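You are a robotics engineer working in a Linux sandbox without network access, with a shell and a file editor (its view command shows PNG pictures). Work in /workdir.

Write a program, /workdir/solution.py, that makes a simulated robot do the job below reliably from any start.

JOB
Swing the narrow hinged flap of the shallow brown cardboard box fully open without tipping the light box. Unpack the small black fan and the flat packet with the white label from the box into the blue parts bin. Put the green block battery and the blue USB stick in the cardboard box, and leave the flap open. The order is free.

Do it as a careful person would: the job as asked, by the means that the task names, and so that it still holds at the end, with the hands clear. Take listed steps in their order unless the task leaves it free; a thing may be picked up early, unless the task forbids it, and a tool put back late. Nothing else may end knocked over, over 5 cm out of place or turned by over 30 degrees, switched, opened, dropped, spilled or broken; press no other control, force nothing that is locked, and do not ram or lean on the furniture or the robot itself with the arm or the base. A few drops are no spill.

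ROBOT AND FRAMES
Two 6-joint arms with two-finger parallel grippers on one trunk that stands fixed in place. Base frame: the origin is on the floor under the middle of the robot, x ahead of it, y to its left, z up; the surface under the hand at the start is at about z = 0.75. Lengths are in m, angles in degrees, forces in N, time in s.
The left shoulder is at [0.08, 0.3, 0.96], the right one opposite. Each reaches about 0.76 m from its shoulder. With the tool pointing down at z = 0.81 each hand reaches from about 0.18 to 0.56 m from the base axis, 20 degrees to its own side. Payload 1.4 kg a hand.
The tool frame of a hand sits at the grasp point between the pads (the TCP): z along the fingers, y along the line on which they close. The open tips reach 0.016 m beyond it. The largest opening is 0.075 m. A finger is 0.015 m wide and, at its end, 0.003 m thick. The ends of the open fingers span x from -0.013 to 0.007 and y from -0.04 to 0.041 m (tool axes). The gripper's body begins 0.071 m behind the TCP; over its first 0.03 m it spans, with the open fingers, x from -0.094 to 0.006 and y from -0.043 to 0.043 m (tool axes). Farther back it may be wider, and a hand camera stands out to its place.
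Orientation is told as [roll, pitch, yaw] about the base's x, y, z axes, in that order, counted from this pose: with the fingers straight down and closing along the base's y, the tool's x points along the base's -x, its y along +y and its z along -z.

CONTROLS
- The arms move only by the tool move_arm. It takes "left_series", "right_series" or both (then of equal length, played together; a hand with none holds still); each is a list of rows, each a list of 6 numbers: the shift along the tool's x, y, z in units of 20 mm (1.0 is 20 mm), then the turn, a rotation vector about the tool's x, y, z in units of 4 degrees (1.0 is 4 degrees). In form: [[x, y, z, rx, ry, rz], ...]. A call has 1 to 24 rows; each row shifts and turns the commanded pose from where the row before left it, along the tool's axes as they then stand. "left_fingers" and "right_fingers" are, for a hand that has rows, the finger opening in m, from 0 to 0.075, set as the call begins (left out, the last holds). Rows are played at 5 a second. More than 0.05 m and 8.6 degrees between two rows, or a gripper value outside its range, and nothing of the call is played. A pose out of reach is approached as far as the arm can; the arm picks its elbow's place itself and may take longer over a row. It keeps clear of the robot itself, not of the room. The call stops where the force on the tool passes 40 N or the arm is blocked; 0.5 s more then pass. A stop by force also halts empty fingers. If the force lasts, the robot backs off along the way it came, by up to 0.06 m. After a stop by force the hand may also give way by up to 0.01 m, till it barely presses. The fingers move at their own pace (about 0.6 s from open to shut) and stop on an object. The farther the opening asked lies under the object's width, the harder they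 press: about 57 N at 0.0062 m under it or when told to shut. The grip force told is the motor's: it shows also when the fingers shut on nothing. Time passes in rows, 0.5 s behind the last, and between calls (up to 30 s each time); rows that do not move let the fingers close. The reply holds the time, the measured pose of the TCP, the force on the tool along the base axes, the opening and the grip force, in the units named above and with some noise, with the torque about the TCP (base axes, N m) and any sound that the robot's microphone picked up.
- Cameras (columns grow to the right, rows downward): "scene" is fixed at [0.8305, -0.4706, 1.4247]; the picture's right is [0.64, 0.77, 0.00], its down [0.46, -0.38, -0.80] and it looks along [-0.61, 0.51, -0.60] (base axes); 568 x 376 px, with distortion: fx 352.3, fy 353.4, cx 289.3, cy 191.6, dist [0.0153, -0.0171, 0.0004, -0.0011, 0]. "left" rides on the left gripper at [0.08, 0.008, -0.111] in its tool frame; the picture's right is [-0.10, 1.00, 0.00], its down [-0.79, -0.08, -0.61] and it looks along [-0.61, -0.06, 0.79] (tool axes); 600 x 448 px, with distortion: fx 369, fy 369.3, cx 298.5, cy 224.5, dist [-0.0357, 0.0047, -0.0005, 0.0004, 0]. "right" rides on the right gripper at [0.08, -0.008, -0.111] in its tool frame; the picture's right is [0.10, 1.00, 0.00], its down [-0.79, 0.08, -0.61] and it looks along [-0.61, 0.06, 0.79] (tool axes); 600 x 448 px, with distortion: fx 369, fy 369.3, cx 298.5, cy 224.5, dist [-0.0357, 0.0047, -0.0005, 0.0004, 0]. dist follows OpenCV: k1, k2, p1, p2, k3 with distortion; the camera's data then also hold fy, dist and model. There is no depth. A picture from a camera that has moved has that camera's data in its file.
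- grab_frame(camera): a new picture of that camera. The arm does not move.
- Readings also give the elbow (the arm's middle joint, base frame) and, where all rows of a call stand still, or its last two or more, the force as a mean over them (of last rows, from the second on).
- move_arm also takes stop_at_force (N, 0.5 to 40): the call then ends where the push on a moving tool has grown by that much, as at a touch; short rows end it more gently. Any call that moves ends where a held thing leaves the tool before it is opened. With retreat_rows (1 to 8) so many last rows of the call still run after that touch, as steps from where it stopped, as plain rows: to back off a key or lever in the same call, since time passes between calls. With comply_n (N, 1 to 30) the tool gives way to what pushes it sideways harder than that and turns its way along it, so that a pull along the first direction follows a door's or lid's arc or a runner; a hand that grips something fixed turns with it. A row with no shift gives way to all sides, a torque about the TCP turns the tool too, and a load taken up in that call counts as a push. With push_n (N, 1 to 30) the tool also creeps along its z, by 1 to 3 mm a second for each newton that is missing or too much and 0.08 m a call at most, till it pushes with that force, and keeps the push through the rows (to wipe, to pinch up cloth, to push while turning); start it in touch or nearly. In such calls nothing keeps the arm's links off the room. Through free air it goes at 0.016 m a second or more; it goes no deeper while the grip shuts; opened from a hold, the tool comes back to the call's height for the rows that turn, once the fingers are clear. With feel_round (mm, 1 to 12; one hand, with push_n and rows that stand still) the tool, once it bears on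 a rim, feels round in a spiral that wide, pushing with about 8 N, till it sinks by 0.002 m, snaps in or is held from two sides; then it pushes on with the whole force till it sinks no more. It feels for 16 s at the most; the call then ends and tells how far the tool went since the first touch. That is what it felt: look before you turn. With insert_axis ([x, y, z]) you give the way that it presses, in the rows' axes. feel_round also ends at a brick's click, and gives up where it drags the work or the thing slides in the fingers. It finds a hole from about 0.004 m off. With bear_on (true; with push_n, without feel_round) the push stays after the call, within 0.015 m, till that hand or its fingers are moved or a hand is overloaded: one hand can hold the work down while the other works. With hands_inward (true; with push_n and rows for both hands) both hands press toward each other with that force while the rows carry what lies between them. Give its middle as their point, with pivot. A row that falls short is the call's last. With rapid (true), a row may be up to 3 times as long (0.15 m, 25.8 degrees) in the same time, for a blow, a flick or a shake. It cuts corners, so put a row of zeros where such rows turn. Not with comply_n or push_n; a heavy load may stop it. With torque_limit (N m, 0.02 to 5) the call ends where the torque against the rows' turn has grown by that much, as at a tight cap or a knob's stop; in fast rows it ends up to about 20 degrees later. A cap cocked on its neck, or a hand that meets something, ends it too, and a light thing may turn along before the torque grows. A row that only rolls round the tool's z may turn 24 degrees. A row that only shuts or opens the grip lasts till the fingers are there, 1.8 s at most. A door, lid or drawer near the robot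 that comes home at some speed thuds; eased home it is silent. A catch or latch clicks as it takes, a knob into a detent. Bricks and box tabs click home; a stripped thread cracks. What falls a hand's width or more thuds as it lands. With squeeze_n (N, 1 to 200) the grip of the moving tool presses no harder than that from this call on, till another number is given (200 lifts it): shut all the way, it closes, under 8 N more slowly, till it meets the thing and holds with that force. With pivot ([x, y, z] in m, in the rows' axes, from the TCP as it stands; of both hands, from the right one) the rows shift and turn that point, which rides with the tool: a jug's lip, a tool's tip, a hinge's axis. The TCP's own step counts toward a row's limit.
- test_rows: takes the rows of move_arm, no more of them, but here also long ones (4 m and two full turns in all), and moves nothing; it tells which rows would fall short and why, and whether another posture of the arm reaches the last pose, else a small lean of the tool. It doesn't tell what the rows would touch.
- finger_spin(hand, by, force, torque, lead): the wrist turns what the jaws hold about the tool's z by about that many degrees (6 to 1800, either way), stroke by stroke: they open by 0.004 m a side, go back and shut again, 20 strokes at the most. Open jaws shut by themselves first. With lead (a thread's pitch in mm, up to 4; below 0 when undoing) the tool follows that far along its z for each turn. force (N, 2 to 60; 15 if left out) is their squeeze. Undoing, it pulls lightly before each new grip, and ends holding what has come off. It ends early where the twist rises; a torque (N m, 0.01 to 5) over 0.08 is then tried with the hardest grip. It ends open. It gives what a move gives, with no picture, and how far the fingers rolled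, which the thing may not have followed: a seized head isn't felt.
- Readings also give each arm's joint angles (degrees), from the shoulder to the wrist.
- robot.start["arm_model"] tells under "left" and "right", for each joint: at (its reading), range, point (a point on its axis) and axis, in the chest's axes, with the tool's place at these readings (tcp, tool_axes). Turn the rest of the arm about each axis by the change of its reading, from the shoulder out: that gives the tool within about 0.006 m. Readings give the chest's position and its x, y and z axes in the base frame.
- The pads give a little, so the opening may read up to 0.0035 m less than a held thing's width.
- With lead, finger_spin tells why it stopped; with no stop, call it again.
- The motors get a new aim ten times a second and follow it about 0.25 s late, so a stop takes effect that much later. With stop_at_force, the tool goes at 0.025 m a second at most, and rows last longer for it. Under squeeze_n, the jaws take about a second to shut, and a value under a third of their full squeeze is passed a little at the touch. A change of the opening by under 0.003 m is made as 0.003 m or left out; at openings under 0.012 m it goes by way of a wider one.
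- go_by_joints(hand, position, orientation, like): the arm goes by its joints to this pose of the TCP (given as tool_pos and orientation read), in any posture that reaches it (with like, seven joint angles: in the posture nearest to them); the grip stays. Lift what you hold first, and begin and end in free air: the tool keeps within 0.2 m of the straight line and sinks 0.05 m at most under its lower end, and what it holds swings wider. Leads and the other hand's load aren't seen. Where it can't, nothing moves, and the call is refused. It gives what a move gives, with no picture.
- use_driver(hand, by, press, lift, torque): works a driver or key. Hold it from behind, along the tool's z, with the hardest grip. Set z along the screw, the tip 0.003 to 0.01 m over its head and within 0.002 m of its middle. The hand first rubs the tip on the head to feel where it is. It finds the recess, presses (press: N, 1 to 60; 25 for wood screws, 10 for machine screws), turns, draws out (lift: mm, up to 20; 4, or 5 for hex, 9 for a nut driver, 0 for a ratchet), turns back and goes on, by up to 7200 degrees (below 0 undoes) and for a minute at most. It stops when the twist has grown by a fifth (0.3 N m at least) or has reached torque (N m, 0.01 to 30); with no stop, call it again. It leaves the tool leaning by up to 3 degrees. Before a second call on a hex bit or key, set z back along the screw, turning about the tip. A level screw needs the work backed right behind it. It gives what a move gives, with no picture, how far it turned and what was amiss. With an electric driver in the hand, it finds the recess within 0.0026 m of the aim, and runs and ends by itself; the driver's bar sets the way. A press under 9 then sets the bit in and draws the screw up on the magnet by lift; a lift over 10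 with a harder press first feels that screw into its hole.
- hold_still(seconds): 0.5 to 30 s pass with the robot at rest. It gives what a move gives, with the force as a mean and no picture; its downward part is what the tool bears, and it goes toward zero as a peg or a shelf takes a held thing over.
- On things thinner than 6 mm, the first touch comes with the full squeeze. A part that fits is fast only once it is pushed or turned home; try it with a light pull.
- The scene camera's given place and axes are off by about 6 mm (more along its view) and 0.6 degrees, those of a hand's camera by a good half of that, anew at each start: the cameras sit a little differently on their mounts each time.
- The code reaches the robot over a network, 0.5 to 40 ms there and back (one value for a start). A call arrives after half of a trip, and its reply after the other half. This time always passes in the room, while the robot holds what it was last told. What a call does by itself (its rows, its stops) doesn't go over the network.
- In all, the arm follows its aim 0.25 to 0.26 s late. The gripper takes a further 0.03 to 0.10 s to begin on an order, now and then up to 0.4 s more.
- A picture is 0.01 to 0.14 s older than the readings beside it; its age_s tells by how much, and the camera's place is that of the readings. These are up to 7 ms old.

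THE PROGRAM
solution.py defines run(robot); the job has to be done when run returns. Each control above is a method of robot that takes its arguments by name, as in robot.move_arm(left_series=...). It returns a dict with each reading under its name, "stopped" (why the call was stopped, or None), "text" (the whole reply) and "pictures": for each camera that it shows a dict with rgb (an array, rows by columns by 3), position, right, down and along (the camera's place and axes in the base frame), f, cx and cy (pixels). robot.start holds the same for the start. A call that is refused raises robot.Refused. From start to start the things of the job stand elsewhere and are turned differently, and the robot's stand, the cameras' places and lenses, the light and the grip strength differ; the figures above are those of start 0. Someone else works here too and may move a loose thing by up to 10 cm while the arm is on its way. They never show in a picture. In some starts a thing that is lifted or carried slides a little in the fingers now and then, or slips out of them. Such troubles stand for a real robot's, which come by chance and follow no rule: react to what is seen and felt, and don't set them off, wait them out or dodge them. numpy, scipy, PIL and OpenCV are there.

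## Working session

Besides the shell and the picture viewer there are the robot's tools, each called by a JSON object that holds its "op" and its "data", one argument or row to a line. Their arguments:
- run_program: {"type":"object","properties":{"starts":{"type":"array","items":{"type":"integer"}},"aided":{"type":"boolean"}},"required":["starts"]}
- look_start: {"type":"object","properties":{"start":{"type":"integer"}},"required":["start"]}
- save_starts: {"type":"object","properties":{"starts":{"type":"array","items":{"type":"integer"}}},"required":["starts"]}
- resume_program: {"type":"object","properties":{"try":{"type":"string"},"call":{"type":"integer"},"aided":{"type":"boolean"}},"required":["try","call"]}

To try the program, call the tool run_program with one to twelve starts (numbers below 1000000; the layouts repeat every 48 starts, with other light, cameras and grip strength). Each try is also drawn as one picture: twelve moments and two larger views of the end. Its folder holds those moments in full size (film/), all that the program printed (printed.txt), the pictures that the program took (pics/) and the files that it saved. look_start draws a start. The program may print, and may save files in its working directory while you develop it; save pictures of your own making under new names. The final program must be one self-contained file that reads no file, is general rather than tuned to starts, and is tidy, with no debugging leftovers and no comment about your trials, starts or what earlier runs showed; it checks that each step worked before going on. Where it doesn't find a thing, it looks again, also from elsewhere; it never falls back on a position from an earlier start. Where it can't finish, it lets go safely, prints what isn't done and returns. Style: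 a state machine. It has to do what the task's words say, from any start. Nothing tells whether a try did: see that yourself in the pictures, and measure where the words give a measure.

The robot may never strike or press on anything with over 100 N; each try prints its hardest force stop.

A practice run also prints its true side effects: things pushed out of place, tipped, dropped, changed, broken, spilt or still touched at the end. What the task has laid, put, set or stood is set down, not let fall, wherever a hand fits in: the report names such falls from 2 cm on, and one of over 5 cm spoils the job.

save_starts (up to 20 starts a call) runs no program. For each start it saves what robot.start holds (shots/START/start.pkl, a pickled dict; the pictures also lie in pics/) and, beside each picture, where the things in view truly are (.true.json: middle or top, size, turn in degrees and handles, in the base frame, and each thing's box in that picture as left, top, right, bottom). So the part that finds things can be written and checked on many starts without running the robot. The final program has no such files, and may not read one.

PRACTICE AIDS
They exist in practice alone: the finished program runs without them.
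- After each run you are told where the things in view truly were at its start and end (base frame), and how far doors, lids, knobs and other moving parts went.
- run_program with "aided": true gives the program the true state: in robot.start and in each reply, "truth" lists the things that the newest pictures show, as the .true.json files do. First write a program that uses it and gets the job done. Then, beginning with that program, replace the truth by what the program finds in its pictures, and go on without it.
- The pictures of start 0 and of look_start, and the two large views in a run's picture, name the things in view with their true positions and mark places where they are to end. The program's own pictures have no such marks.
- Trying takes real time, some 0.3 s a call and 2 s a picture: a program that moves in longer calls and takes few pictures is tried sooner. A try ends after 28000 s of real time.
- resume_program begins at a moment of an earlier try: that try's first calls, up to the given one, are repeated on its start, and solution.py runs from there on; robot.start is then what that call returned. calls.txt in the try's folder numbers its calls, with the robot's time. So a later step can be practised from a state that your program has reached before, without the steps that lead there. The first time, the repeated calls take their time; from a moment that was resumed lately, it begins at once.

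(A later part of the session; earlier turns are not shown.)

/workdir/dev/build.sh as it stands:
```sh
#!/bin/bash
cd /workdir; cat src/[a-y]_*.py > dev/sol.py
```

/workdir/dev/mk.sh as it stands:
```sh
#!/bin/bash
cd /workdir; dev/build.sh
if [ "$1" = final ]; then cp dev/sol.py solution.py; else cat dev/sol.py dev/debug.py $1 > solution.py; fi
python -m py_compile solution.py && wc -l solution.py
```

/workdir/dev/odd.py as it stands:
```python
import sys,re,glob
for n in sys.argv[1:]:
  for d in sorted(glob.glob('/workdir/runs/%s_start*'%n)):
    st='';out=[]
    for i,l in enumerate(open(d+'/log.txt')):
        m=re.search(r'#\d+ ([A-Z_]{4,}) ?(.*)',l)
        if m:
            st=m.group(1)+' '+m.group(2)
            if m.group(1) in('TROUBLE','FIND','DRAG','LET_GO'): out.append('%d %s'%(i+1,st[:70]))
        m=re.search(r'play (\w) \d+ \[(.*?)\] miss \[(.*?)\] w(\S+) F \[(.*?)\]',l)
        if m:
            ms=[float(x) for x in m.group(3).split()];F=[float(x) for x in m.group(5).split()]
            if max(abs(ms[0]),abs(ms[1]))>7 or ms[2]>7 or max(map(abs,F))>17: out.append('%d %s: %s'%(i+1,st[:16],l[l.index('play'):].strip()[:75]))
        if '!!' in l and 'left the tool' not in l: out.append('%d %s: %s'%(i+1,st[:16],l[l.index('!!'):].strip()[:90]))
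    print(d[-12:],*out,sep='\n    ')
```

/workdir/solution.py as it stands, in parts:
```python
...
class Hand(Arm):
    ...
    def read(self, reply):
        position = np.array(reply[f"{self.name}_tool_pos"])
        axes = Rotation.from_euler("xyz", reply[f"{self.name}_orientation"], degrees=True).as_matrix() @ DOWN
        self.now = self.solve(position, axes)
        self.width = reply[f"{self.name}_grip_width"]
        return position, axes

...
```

```bash
cd /workdir && export OMP_NUM_THREADS=1; python dev/odd.py 037 2>&1 | cut -c1-110; grep -c CONFIRM runs/037_start*/log.txt | tr '\n' ' '; echo; sed -n 240,262p runs/036_start228/log.txt | cut -c1-120
```

```text
037_start239
    228 FIND packet packet
    322 PLACE stick: play r 2 [259 -437 779] miss [0.6 0.3 7.9] w29.3 F [0 -0 0] {'right_fingers
037_start242
    259 PLACE packet: play l 9 [481 269 780] miss [-0.2 -1.3 8.9] w54.0 F [-1 -0 5]
    260 PLACE packet: play l 2 [481 269 780] miss [-0.5 -1.0 9.3] w66.0 F [-1 0 -1] {'left_finger
    324 PLACE battery: play r 2 [536 -179 908] miss [1.7 0.6 7.5] w74.9 F [4 0 2] {'right_fingers'
    388 PLACE stick: play l 2 [464 -58 775] miss [2.3 -1.0 7.3] w29.3 F [-2 1 1] {'left_fingers'
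037_start243
    266 FIND packet packet
037_start246
    184 FIND packet packet
037_start250
    227 FIND packet packet
037_start251
    125 PLACE fan: play r 9 [428 2 784] miss [1.4 2.1 9.1] w61.9 F [-1 -0 2]
    126 PLACE fan: play r 2 [428 3 783] miss [2.3 2.7 8.2] w70.7 F [-1 -1 2] {'right_fingers':
    151 FIND fan fan
    200 FIND fan fan
037_start253
037_start254
runs/037_start239/log.txt:0 runs/037_start242/log.txt:0 runs/037_start243/log.txt:0 runs/037_start246/log.txt:0 runs/037_start250/log.txt:0 runs/037_start251/log.txt:0 runs/037_start253/log.txt:0 runs/037_start254/log.txt:0 
 357/721 #134   see box [44] 0.61 [458 -186 765] yaw -0 [210 155 30]  moved [0 1]
 357/724 #134   see fan [44] 0.39 [398 309 766] yaw 160 [60 60 25]  moved [-0 -4]
 357/725 #134   see stick [44] 0.25 [453 22 754] yaw 158 [44 18 9]  moved [-1 -0]
 357/729 #135     view 45 left
 357/730 #135   see packet [45] 0.97 [378 -43 756] yaw 90 [55 45 12]  moved [-3 -3]
 366/736 #136     play l 8 [377 -45 816] miss [3.6 -1.6 8.0] w74.5 F [1 0 1] {'left_fingers': 0.075}
 366/737 #137     view 46 left
 366/738 #137   see packet [46] 0.42 [304 -53 756] yaw 90 [55 45 12]  moved [-74 -10]
 366/738 #137   stay packet [46] -0.00 [378 -43 756] yaw -176 [55 45 12]  moved [-0 -0]
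 370/742 #138     play l 13 [377 -43 924] miss [0.8 1.3 -5.9] w74.5 F [-3 2 -2] 
 370/742 #138 FIND packet packet
 374/747 #139     play l 18 [277 425 960] miss [0.9 -0.0 -0.4] w74.5 F [1 -1 -1] 
 379/752 #140     play r 23 [351 -23 906] miss [-0.6 0.8 -1.4] w75.0 F [-1 -4 0] 
 379/754 #141     view 47 right
 379/754 #141   see packet [47] 0.71 [306 -49 756] yaw 90 [55 45 12]  moved [-73 -6]
 379/754 #141   stay packet [47] -0.00 [378 -43 756] yaw 27 [55 45 12]  moved [-0 -0]
 379/754 #141 PLAN packet
 379/761 #141   plan left -> bin cost 2.5 lean 10 roll 38 open 71 cpu 3.7
 388/772 #142     play r 23 [307 -257 960] miss [0.4 -0.4 0.2] w75.0 F [4 1 1] 
 389/773 #143     play l 2 [276 425 960] miss [-0.5 -0.4 0.0] w71.5 F [0 -1 -0] {'left_fingers': 0.071}
 398/788 #144     play l 22 [307 -32 876] miss [0.7 -1.0 -1.2] w71.5 F [-3 4 -0] 
 398/790 #145     view 48 scene
 398/791 #145   see battery [48] 0.36 [328 13 772] yaw 127 [26 18 45]  moved [-1 1]
```

```bash
cd /workdir && dev/mk.sh final && awk 'length>120' solution.py | wc -l && (python -m pyflakes solution.py 2>&1 | head -5); head -32 solution.py; grep -n -i -E "debug|truth|pickle|open\(|environ|start [0-9]|trial|earlier run" solution.py | head; diff <(cat src_bak_1945/[a-y]_*.py) solution.py | grep '^>' | cut -c1-125
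```

```text
1979 solution.py
0
python3.13: No module named pyflakes
"""Open the box's flap, move the fan and the packet to the bin, and put the battery and the stick in the box.

The hands first look over the bench, to learn where they and the things truly are. The right hand then
swings the flap open. Each item is carried by one hand or, where no hand reaches both ends of its way,
set down on free bench for the other. Every step is checked by sight or feel. Job is the state machine.

Lengths are in metres and angles in radians; places are in the base frame unless told otherwise.
"""
import copy
import itertools
from dataclasses import dataclass, replace

import cv2
import numpy as np
from scipy import ndimage, optimize, sparse
from scipy.sparse.csgraph import connected_components
from scipy.spatial.distance import cdist
from scipy.spatial.transform import Rotation

TABLE = 0.75                    # height of the bench top
OPEN = 0.075                    # largest finger opening
TIP = 0.016                     # the fingertips reach this far beyond the TCP
UP = np.array([0.0, 0.0, 1.0])
DOWN = np.diag([-1.0, 1.0, -1.0])       # tool axes at roll = pitch = yaw = 0
rad = np.radians


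class Trouble(Exception):
    """A step did not work out; the state machine decides what follows."""


# ---------------------------------------------------------------- geometry
> def outline(points, size, step):
>     """A pattern that counts a rectangle about the origin against a band around it."""
>     body = patch(points, size, step)
>     around = patch(points, np.add(size, 0.01 + 0.08 * size[0]), step) - body
>     return body / body.sum() - around / around.sum()
> 
> 
>     reach = norm(np.array(size[:2])) / 2 + 0.015
>     layers = [(lambda grid: footprint(views, grid, colour, max(size), heights, screens),
>                lambda points, step: outline(points, size, step))]
>     score, place, yaw = search(layers, reach, (0.002, 0.0005), (0, np.pi), near, within)
> def find_bin(views, screens, near=None, within=0.12, yaw=None):
>     """The bin and a score of up to 1. Much of it is often hidden, so bare bench in its place counts double."""
>     def evidence(grid):
>         return footprint(views, grid, "blue", BIN_SIZE[0], [TABLE, TABLE + BIN_SIZE[2]], screens)
> 
>     def inside(points, step):
>         body = patch(points, np.subtract(BIN_SIZE, 0.02), step)
>         return body / body.sum()
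> 
>     layers = [(evidence, lambda points, step: outline(points, BIN_SIZE, step)),
>               (lambda grid: np.minimum(evidence(grid), 0), inside)]
>     turns = (0, np.pi) if yaw is None else (yaw - rad(40), yaw + rad(40))
>     score, place, yaw = search(layers, 0.155, (0.005, 0.001), turns, near, within)
>     return Block.upright(place, yaw, BIN_SIZE), 1.5 * score     # the second layer only ever takes away
> 
> 
> LEADS = {"box": 0.1, "bin": 0.03}       # by how much a container has to fit a new place better than its old one
>             return find_box(views, near, within, last and last.yaw, shut=self.flap_shut() and not last)
>             return find_bin(views, screens, near, within, last and last.yaw)
>             if score < (stay[1] + LEADS[name] if name in LEADS else max(stay[1] + 0.15, SURE[name] + 0.1)):
>     def notice_move(self, name, views, doubt=0.0):
>         moved = score > SURE[name] - doubt and norm(block.centre - self.things[name].centre) > MOVED
>             self.bench.notice_move(name, [view], doubt=-0.13 * (name == "box"))     # from afar its rim is faint
>         bench, distance = self.bench, 0.38 if name == "bin" else 0.3
>         view = name in bench.things and self.look_at(bench.things[name].centre, distance=distance)
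>         scene = self.overview()
>         places.append(bench.search(name, [scene], None)[0].centre)
>             view = self.look_at(place, distance=distance)
>             if view and bench.locate(name, [view, scene] if name == "bin" else [view], doubt=-0.1):
>     def confirm(self, name):
>         """Make sure of a container's place: in the scene picture with the hands away, and from several sides."""
>         for hand in (self.left, self.right):
>             self.park(hand)
>         views = [self.overview()]
>         for anywhere in (False, False, True):
>             unlike = [view.angles for view in views[1:]]
>             views += filter(None, [self.look_at(self.bench.things[name].centre, distance=0.36, unlike=unlike)])
>             if self.bench.locate(name, views, anywhere):
>                 return
>         raise Trouble(f"the {name} is not to be seen")
> 
>         if bench.notice_move("box", [self.look(hand), self.overview()], doubt=0.1):
>         if bench.notice_move("box", [self.look(hand)], doubt=0.1):
>         last = bench.things[name]
>         self.find(name)
>         if norm(bench.things[name].centre - last.centre) > MOVED:
>             return self.approach
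>         lifts = [lift for lift in LIFTS if lift >= self.lift] if self.lift else [0.0]
>         for goal, lift in [(self.goal, lift) for lift in lifts if self.goal] + [(None, 0.0)]:
>             if goal and not bench.locate(goal, [view, scene], doubt=0.05):
>                 self.confirm(goal)
>                 self.park(self.other(hand))
```

```bash
cd /workdir && wc -l solution.py && python -c "import ast;ast.parse(open('solution.py').read());print('ok')" && md5sum solution.py && grep -nE "open\(|pickle|truth|DEBUG|dbg" solution.py | head
```

```text
1979 solution.py
ok
590bdd1b49221ab50a9b7b29fa2ea86d  solution.py
```

{"op": "run_program", "data": {
  "starts": [260,261,262,263,264,265],
  "aided": false
}}

```text
start 260: the program ran to its end; ended at 593 s after 215 calls; force stops 0; side effects: none; picture: runs/038_start260/film.png
truly, at the start (base frame, m): mailer flap middle [0.48, -0.183, 0.784], turned to 190.0 degrees (shut 190.0, open 0.0); spare case fan middle [0.456, -0.167, 0.766], turned -88.0 degrees; blue parts bin middle [0.355, 0.25, 0.812], turned 161.0 degrees; screw packet middle [0.465, -0.105, 0.76], turned 0.0 degrees; block battery middle [0.343, 0.062, 0.774], turned -87.0 degrees; open mailer box top [0.465, -0.125, 0.754], turned -90.0 degrees; usb stick middle [0.396, 0.07, 0.754], turned -89.0 degrees; open desktop computer middle [0.407, -0.398, 0.919], turned -161.0 degrees; cross screwdriver middle [0.535, 0.295, 0.765], turned -86.0 degrees; memory module middle [0.368, -0.432, 1.001], turned -161.0 degrees; usb plug middle [0.494, -0.283, 0.754], turned -155.0 degrees; open mailer box middle [0.465, -0.125, 0.765], turned -88.0 degrees; hard drive middle [0.592, 0.455, 0.76], turned -89.0 degrees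; dock test button middle [0.659, 0.32, 0.777], slid to -0.0 (shut 0.0, open 0.002); dock erase button middle [0.659, 0.275, 0.777], slid to -0.0 (shut 0.0, open 0.002); dock clone button middle [0.659, 0.365, 0.777], slid to -0.0 (shut 0.0, open 0.002)
truly, at the end (base frame, m): mailer flap middle [0.481, -0.223, 0.77], turned to 0.3 degrees (shut 190.0, open 0.0); spare case fan middle [0.332, 0.189, 0.766], turned -19.0 degrees; blue parts bin middle [0.355, 0.25, 0.812], turned 161.0 degrees; screw packet middle [0.367, 0.29, 0.76], turned 71.0 degrees; block battery middle [0.482, -0.131, 0.778], turned 121.0 degrees; open mailer box top [0.465, -0.126, 0.754], turned -90.0 degrees; usb stick middle [0.42, -0.153, 0.758], turned 92.0 degrees; hard drive middle [0.27, -0.408, 1.009], turned -161.0 degrees; open desktop computer middle [0.407, -0.398, 0.919], turned -161.0 degrees; memory module middle [0.368, -0.432, 1.001], turned -161.0 degrees; disc tray middle [0.254, -0.411, 0.844], slid to 0.0 (shut 0.0, open 0.09); usb plug middle [0.464, -0.311, 0.757], turned -179.0 degrees; open mailer box middle [0.465, -0.126, 0.765], turned -88.0 degrees; usb lead middle [0.575, -0.187, 0.762]; cross screwdriver middle [0.535, 0.295, 0.765], turned -86.0 degrees; grey network lead middle [0.618, -0.196, 0.755]
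truly, parts that move: mailer flap turns from 190 (shut) to 0 (open) degrees: 190 at the start, -0 to 190 on the way, 0.3 at the end; dock test button slides from 0 (shut) to 2 (open) mm: -0 at the start, -0 to -0 on the way, -0 at the end; dock erase button slides from 0 (shut) to 2 (open) mm: -0 at the start, -0 to -0 on the way, -0 at the end; dock clone button slides from 0 (shut) to 2 (open) mm: -0 at the start, -0 to -0 on the way, -0 at the end; disc tray slides from 0 (shut) to 90 (open) mm: 0 at the start, 0 to 0 on the way, 0 at the end
done

start 261: the program ran to its end; ended at 437 s after 168 calls; force stops 0; side effects: none; picture: runs/038_start261/film.png
truly, at the start (base frame, m): mailer flap middle [0.246, -0.504, 0.784], turned to 190.0 degrees (shut 190.0, open 0.0); spare case fan middle [0.24, -0.476, 0.766], turned -133.0 degrees; blue parts bin middle [0.509, -0.04, 0.812], turned 49.0 degrees; screw packet middle [0.29, -0.438, 0.76], turned -45.0 degrees; block battery middle [0.274, -0.187, 0.774], turned 65.0 degrees; open mailer box top [0.276, -0.453, 0.754], turned -135.0 degrees; usb stick middle [0.407, -0.285, 0.754], turned -64.0 degrees; usb plug middle [0.185, -0.585, 0.754], turned 160.0 degrees; open desktop computer middle [0.041, -0.605, 0.919], turned 154.0 degrees; open mailer box middle [0.276, -0.453, 0.765], turned -133.0 degrees; usb lead middle [0.348, -0.543, 0.768]; grey network lead middle [0.333, -0.611, 0.755]; grey network lead middle [0.342, -0.635, 0.756]; grey network lead middle [0.336, -0.669, 0.757]; hard drive middle [-0.062, -0.515, 1.009], turned 154.0 degrees; cable tie middle [0.318, -0.719, 0.752], turned -67.0 degrees
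truly, at the end (base frame, m): mailer flap middle [0.212, -0.55, 0.77], turned to 1.0 degrees (shut 190.0, open 0.0); spare case fan middle [0.552, -0.077, 0.766], turned -40.0 degrees; blue parts bin middle [0.509, -0.04, 0.812], turned 49.0 degrees; screw packet middle [0.469, 0.001, 0.76], turned 49.0 degrees; block battery middle [0.215, -0.428, 0.778], turned -7.0 degrees; open mailer box top [0.262, -0.465, 0.754], turned -130.0 degrees; usb stick middle [0.28, -0.486, 0.758], turned -158.0 degrees; open mailer box middle [0.262, -0.465, 0.765], turned -128.0 degrees; usb lead middle [0.308, -0.583, 0.761]; grey network lead middle [0.333, -0.611, 0.755]; usb plug middle [0.144, -0.577, 0.757], turned 124.0 degrees; grey network lead middle [0.342, -0.635, 0.756]; open desktop computer middle [0.041, -0.605, 0.919], turned 154.0 degrees; far usb plug middle [0.472, -0.505, 0.754], turned 32.0 degrees; memory module middle [0.474, -0.361, 0.752], turned -43.0 degrees; grey network lead middle [0.336, -0.669, 0.757]
truly, parts that move: mailer flap turns from 190 (shut) to 0 (open) degrees: 190 at the start, -0 to 190 on the way, 1 at the end; dock erase button slides from 0 (shut) to 2 (open) mm: -0 at the start, -0 to -0 on the way, -0 at the end; dock test button slides from 0 (shut) to 2 (open) mm: -0 at the start, -0 to -0 on the way, -0 at the end; dock clone button slides from 0 (shut) to 2 (open) mm: -0 at the start, -0 to -0 on the way, -0 at the end; top desk pedestal drawer slides from 0 (shut) to 455 (open) mm: 0 at the start, 0 to 0 on the way, 0 at the end
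done

start 262: the program ran to its end; ended at 555 s after 208 calls; force stops 0; side effects: none; picture: runs/038_start262/film.png
truly, at the start (base frame, m): mailer flap middle [0.53, -0.233, 0.784], turned to 190.0 degrees (shut 190.0, open 0.0); spare case fan middle [0.506, -0.217, 0.766], turned -88.0 degrees; blue parts bin middle [0.436, 0.192, 0.812], turned -9.0 degrees; screw packet middle [0.515, -0.155, 0.76], turned 0.0 degrees; block battery middle [0.459, -0.005, 0.774], turned -91.0 degrees; open mailer box top [0.515, -0.175, 0.754], turned -90.0 degrees; usb stick middle [0.393, 0.019, 0.754], turned 175.0 degrees; open desktop computer middle [0.457, -0.448, 0.919], turned -161.0 degrees; usb plug middle [0.544, -0.333, 0.754], turned -155.0 degrees; hard drive middle [0.32, -0.458, 1.009], turned -161.0 degrees; open mailer box middle [0.515, -0.175, 0.765], turned -88.0 degrees; memory module middle [0.418, -0.482, 1.001], turned -161.0 degrees; cross screwdriver middle [0.585, 0.245, 0.765], turned -86.0 degrees; usb lead middle [0.63, -0.188, 0.768]; hard drive middle [0.642, 0.405, 0.76], turned -89.0 degrees; keyboard and mouse receiver middle [0.631, -0.411, 1.039], turned -161.0 degrees
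truly, at the end (base frame, m): mailer flap middle [0.536, -0.273, 0.771], turned to 1.8 degrees (shut 190.0, open 0.0); spare case fan middle [0.426, 0.134, 0.766], turned -8.0 degrees; blue parts bin middle [0.436, 0.192, 0.812], turned -9.0 degrees; screw packet middle [0.446, 0.269, 0.76], turned -8.0 degrees; block battery middle [0.517, -0.176, 0.778], turned 0.0 degrees; open mailer box top [0.52, -0.175, 0.754], turned -90.0 degrees; usb stick middle [0.576, -0.167, 0.758], turned 92.0 degrees; hard drive middle [0.32, -0.458, 1.009], turned -161.0 degrees; memory module middle [0.418, -0.482, 1.001], turned -161.0 degrees; open desktop computer middle [0.457, -0.448, 0.919], turned -161.0 degrees; open mailer box middle [0.52, -0.175, 0.765], turned -88.0 degrees; usb plug middle [0.515, -0.361, 0.757], turned -178.0 degrees; keyboard and mouse receiver middle [0.631, -0.411, 1.039], turned -161.0 degrees; usb lead middle [0.628, -0.237, 0.762]; cross screwdriver middle [0.585, 0.245, 0.765], turned -86.0 degrees; grey network lead middle [0.668, -0.246, 0.755]
truly, parts that move: mailer flap turns from 190 (shut) to 0 (open) degrees: 190 at the start, -0 to 190 on the way, 1.8 at the end; dock erase button slides from 0 (shut) to 2 (open) mm: -0 at the start, -0 to -0 on the way, -0 at the end; dock test button slides from 0 (shut) to 2 (open) mm: -0 at the start, -0 to -0 on the way, -0 at the end
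done

start 263: the program ran to its end; ended at 431 s after 173 calls; force stops 0; side effects: none; picture: runs/038_start263/film.png
truly, at the start (base frame, m): mailer flap middle [0.246, -0.504, 0.784], turned to 190.0 degrees (shut 190.0, open 0.0); spare case fan middle [0.24, -0.476, 0.766], turned -133.0 degrees; blue parts bin middle [0.525, -0.036, 0.812], turned -59.0 degrees; screw packet middle [0.29, -0.438, 0.76], turned -45.0 degrees; block battery middle [0.292, -0.163, 0.774], turned 42.0 degrees; open mailer box top [0.276, -0.453, 0.754], turned -135.0 degrees; usb stick middle [0.414, -0.232, 0.754], turned -139.0 degrees; usb plug middle [0.185, -0.585, 0.754], turned 160.0 degrees; open desktop computer middle [0.041, -0.605, 0.919], turned 154.0 degrees; open mailer box middle [0.276, -0.453, 0.765], turned -133.0 degrees; usb lead middle [0.348, -0.543, 0.768]; grey network lead middle [0.333, -0.611, 0.755]; keyboard and mouse receiver middle [0.191, -0.702, 1.039], turned 154.0 degrees; grey network lead middle [0.342, -0.635, 0.756]; grey network lead middle [0.336, -0.669, 0.757]; hard drive middle [-0.062, -0.515, 1.009], turned 154.0 degrees
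truly, at the end (base frame, m): mailer flap middle [0.212, -0.543, 0.771], turned to 1.8 degrees (shut 190.0, open 0.0); spare case fan middle [0.472, -0.065, 0.766], turned -148.0 degrees; blue parts bin middle [0.525, -0.036, 0.812], turned -59.0 degrees; screw packet middle [0.565, -0.042, 0.76], turned -149.0 degrees; block battery middle [0.268, -0.461, 0.778], turned -94.0 degrees; open mailer box top [0.257, -0.455, 0.754], turned -127.0 degrees; usb stick middle [0.225, -0.417, 0.758], turned -155.0 degrees; open mailer box middle [0.257, -0.455, 0.765], turned -125.0 degrees; usb lead middle [0.311, -0.575, 0.762]; grey network lead middle [0.333, -0.611, 0.755]; usb plug middle [0.146, -0.583, 0.757], turned 132.0 degrees; keyboard and mouse receiver middle [0.191, -0.702, 1.039], turned 154.0 degrees; open desktop computer middle [0.041, -0.605, 0.919], turned 154.0 degrees; grey network lead middle [0.342, -0.635, 0.756]; far usb plug middle [0.477, -0.499, 0.754], turned 30.0 degrees; memory module middle [0.474, -0.361, 0.752], turned -43.0 degrees
truly, parts that move: mailer flap turns from 190 (shut) to 0 (open) degrees: 190 at the start, -0 to 190 on the way, 1.8 at the end; dock erase button slides from 0 (shut) to 2 (open) mm: -0 at the start, -0 to -0 on the way, -0 at the end; dock test button slides from 0 (shut) to 2 (open) mm: -0 at the start, -0 to -0 on the way, -0 at the end; dock clone button slides from 0 (shut) to 2 (open) mm: -0 at the start, -0 to -0 on the way, -0 at the end
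done

start 264: the program ran to its end; ended at 519 s after 202 calls; force stops 0; side effects: none; picture: runs/038_start264/film.png
truly, at the start (base frame, m): mailer flap middle [0.48, -0.233, 0.784], turned to 190.0 degrees (shut 190.0, open 0.0); spare case fan middle [0.456, -0.217, 0.766], turned -88.0 degrees; blue parts bin middle [0.356, 0.289, 0.812], turned 104.0 degrees; screw packet middle [0.465, -0.155, 0.76], turned 0.0 degrees; block battery middle [0.367, -0.014, 0.774], turned -19.0 degrees; open mailer box top [0.465, -0.175, 0.754], turned -90.0 degrees; usb stick middle [0.44, 0.031, 0.754], turned -44.0 degrees; open desktop computer middle [0.407, -0.448, 0.919], turned -161.0 degrees; usb plug middle [0.494, -0.333, 0.754], turned -155.0 degrees; cross screwdriver middle [0.535, 0.245, 0.765], turned -86.0 degrees; open mailer box middle [0.465, -0.175, 0.765], turned -88.0 degrees; hard drive middle [0.27, -0.458, 1.009], turned -161.0 degrees; usb lead middle [0.58, -0.188, 0.768]; hard drive middle [0.592, 0.405, 0.76], turned -89.0 degrees; grey network lead middle [0.618, -0.246, 0.755]; grey network lead middle [0.641, -0.258, 0.756]
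truly, at the end (base frame, m): mailer flap middle [0.482, -0.273, 0.77], turned to 0.3 degrees (shut 190.0, open 0.0); spare case fan middle [0.308, 0.336, 0.766], turned 103.0 degrees; blue parts bin middle [0.371, 0.351, 0.812], turned 104.0 degrees; screw packet middle [0.365, 0.35, 0.76], turned 105.0 degrees; block battery middle [0.476, -0.175, 0.778], turned 123.0 degrees; open mailer box top [0.465, -0.175, 0.754], turned -90.0 degrees; usb stick middle [0.418, -0.173, 0.758], turned 92.0 degrees; hard drive middle [0.27, -0.458, 1.009], turned -161.0 degrees; open desktop computer middle [0.407, -0.448, 0.919], turned -161.0 degrees; open mailer box middle [0.465, -0.175, 0.765], turned -88.0 degrees; usb plug middle [0.464, -0.362, 0.757], turned -179.0 degrees; usb lead middle [0.575, -0.237, 0.762]; cross screwdriver middle [0.535, 0.245, 0.765], turned -86.0 degrees; grey network lead middle [0.618, -0.246, 0.755]; hard drive middle [0.592, 0.405, 0.76], turned -89.0 degrees; grey network lead middle [0.641, -0.258, 0.756]
truly, parts that move: mailer flap turns from 190 (shut) to 0 (open) degrees: 190 at the start, -0 to 190 on the way, 0.3 at the end; dock erase button slides from 0 (shut) to 2 (open) mm: -0 at the start, -0 to -0 on the way, -0 at the end; dock clone button slides from 0 (shut) to 2 (open) mm: -0 at the start, -0 to -0 on the way, -0 at the end; dock test button slides from 0 (shut) to 2 (open) mm: -0 at the start, -0 to -0 on the way, -0 at the end
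done

start 265: the program ran to its end; ended at 553 s after 212 calls; force stops 0; side effects: none; picture: runs/038_start265/film.png
truly, at the start (base frame, m): mailer flap middle [0.63, -0.233, 0.784], turned to 190.0 degrees (shut 190.0, open 0.0); spare case fan middle [0.606, -0.217, 0.766], turned -88.0 degrees; blue parts bin middle [0.498, 0.262, 0.812], turned 25.0 degrees; screw packet middle [0.615, -0.155, 0.76], turned 0.0 degrees; block battery middle [0.432, -0.032, 0.774], turned -49.0 degrees; open mailer box top [0.615, -0.175, 0.754], turned -90.0 degrees; usb stick middle [0.502, -0.013, 0.754], turned -42.0 degrees; hard drive middle [0.42, -0.458, 1.009], turned -161.0 degrees; open desktop computer middle [0.557, -0.448, 0.919], turned -161.0 degrees; memory module middle [0.518, -0.482, 1.001], turned -161.0 degrees; usb plug middle [0.644, -0.333, 0.754], turned -155.0 degrees; open mailer box middle [0.615, -0.175, 0.765], turned -88.0 degrees; usb lead middle [0.73, -0.188, 0.768]; grey network lead middle [0.768, -0.246, 0.755]; cross screwdriver middle [0.685, 0.245, 0.765], turned -86.0 degrees; grey network lead middle [0.791, -0.258, 0.756]
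truly, at the end (base frame, m): mailer flap middle [0.635, -0.275, 0.771], turned to 2.1 degrees (shut 190.0, open 0.0); spare case fan middle [0.47, 0.319, 0.766], turned 22.0 degrees; blue parts bin middle [0.498, 0.262, 0.812], turned 25.0 degrees; screw packet middle [0.479, 0.226, 0.76], turned 119.0 degrees; block battery middle [0.554, -0.181, 0.778], turned 122.0 degrees; open mailer box top [0.617, -0.178, 0.754], turned -89.0 degrees; usb stick middle [0.616, -0.171, 0.758], turned -58.0 degrees; hard drive middle [0.42, -0.458, 1.009], turned -161.0 degrees; memory module middle [0.518, -0.482, 1.001], turned -161.0 degrees; open desktop computer middle [0.557, -0.448, 0.919], turned -161.0 degrees; open mailer box middle [0.617, -0.178, 0.765], turned -87.0 degrees; usb plug middle [0.614, -0.36, 0.758], turned 180.0 degrees
truly, parts that move: mailer flap turns from 190 (shut) to 0 (open) degrees: 190 at the start, -0 to 190 on the way, 2.1 at the end; dock test button slides from 0 (shut) to 2 (open) mm: -0 at the start, -0 to -0 on the way, -0 at the end; dock erase button slides from 0 (shut) to 2 (open) mm: -0 at the start, -0 to -0 on the way, -0 at the end; dock clone button slides from 0 (shut) to 2 (open) mm: -0 at the start, -0 to -0 on the way, -0 at the end
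done
```

```bash
cd /workdir && md5sum solution.py && for d in runs/038_*; do echo "== $d"; cat $d/printed.txt | head -20; done
```

```text
590bdd1b49221ab50a9b7b29fa2ea86d  solution.py
== runs/038_start260
done
== runs/038_start261
done
== runs/038_start262
done
== runs/038_start263
done
== runs/038_start264
done
== runs/038_start265
done
```

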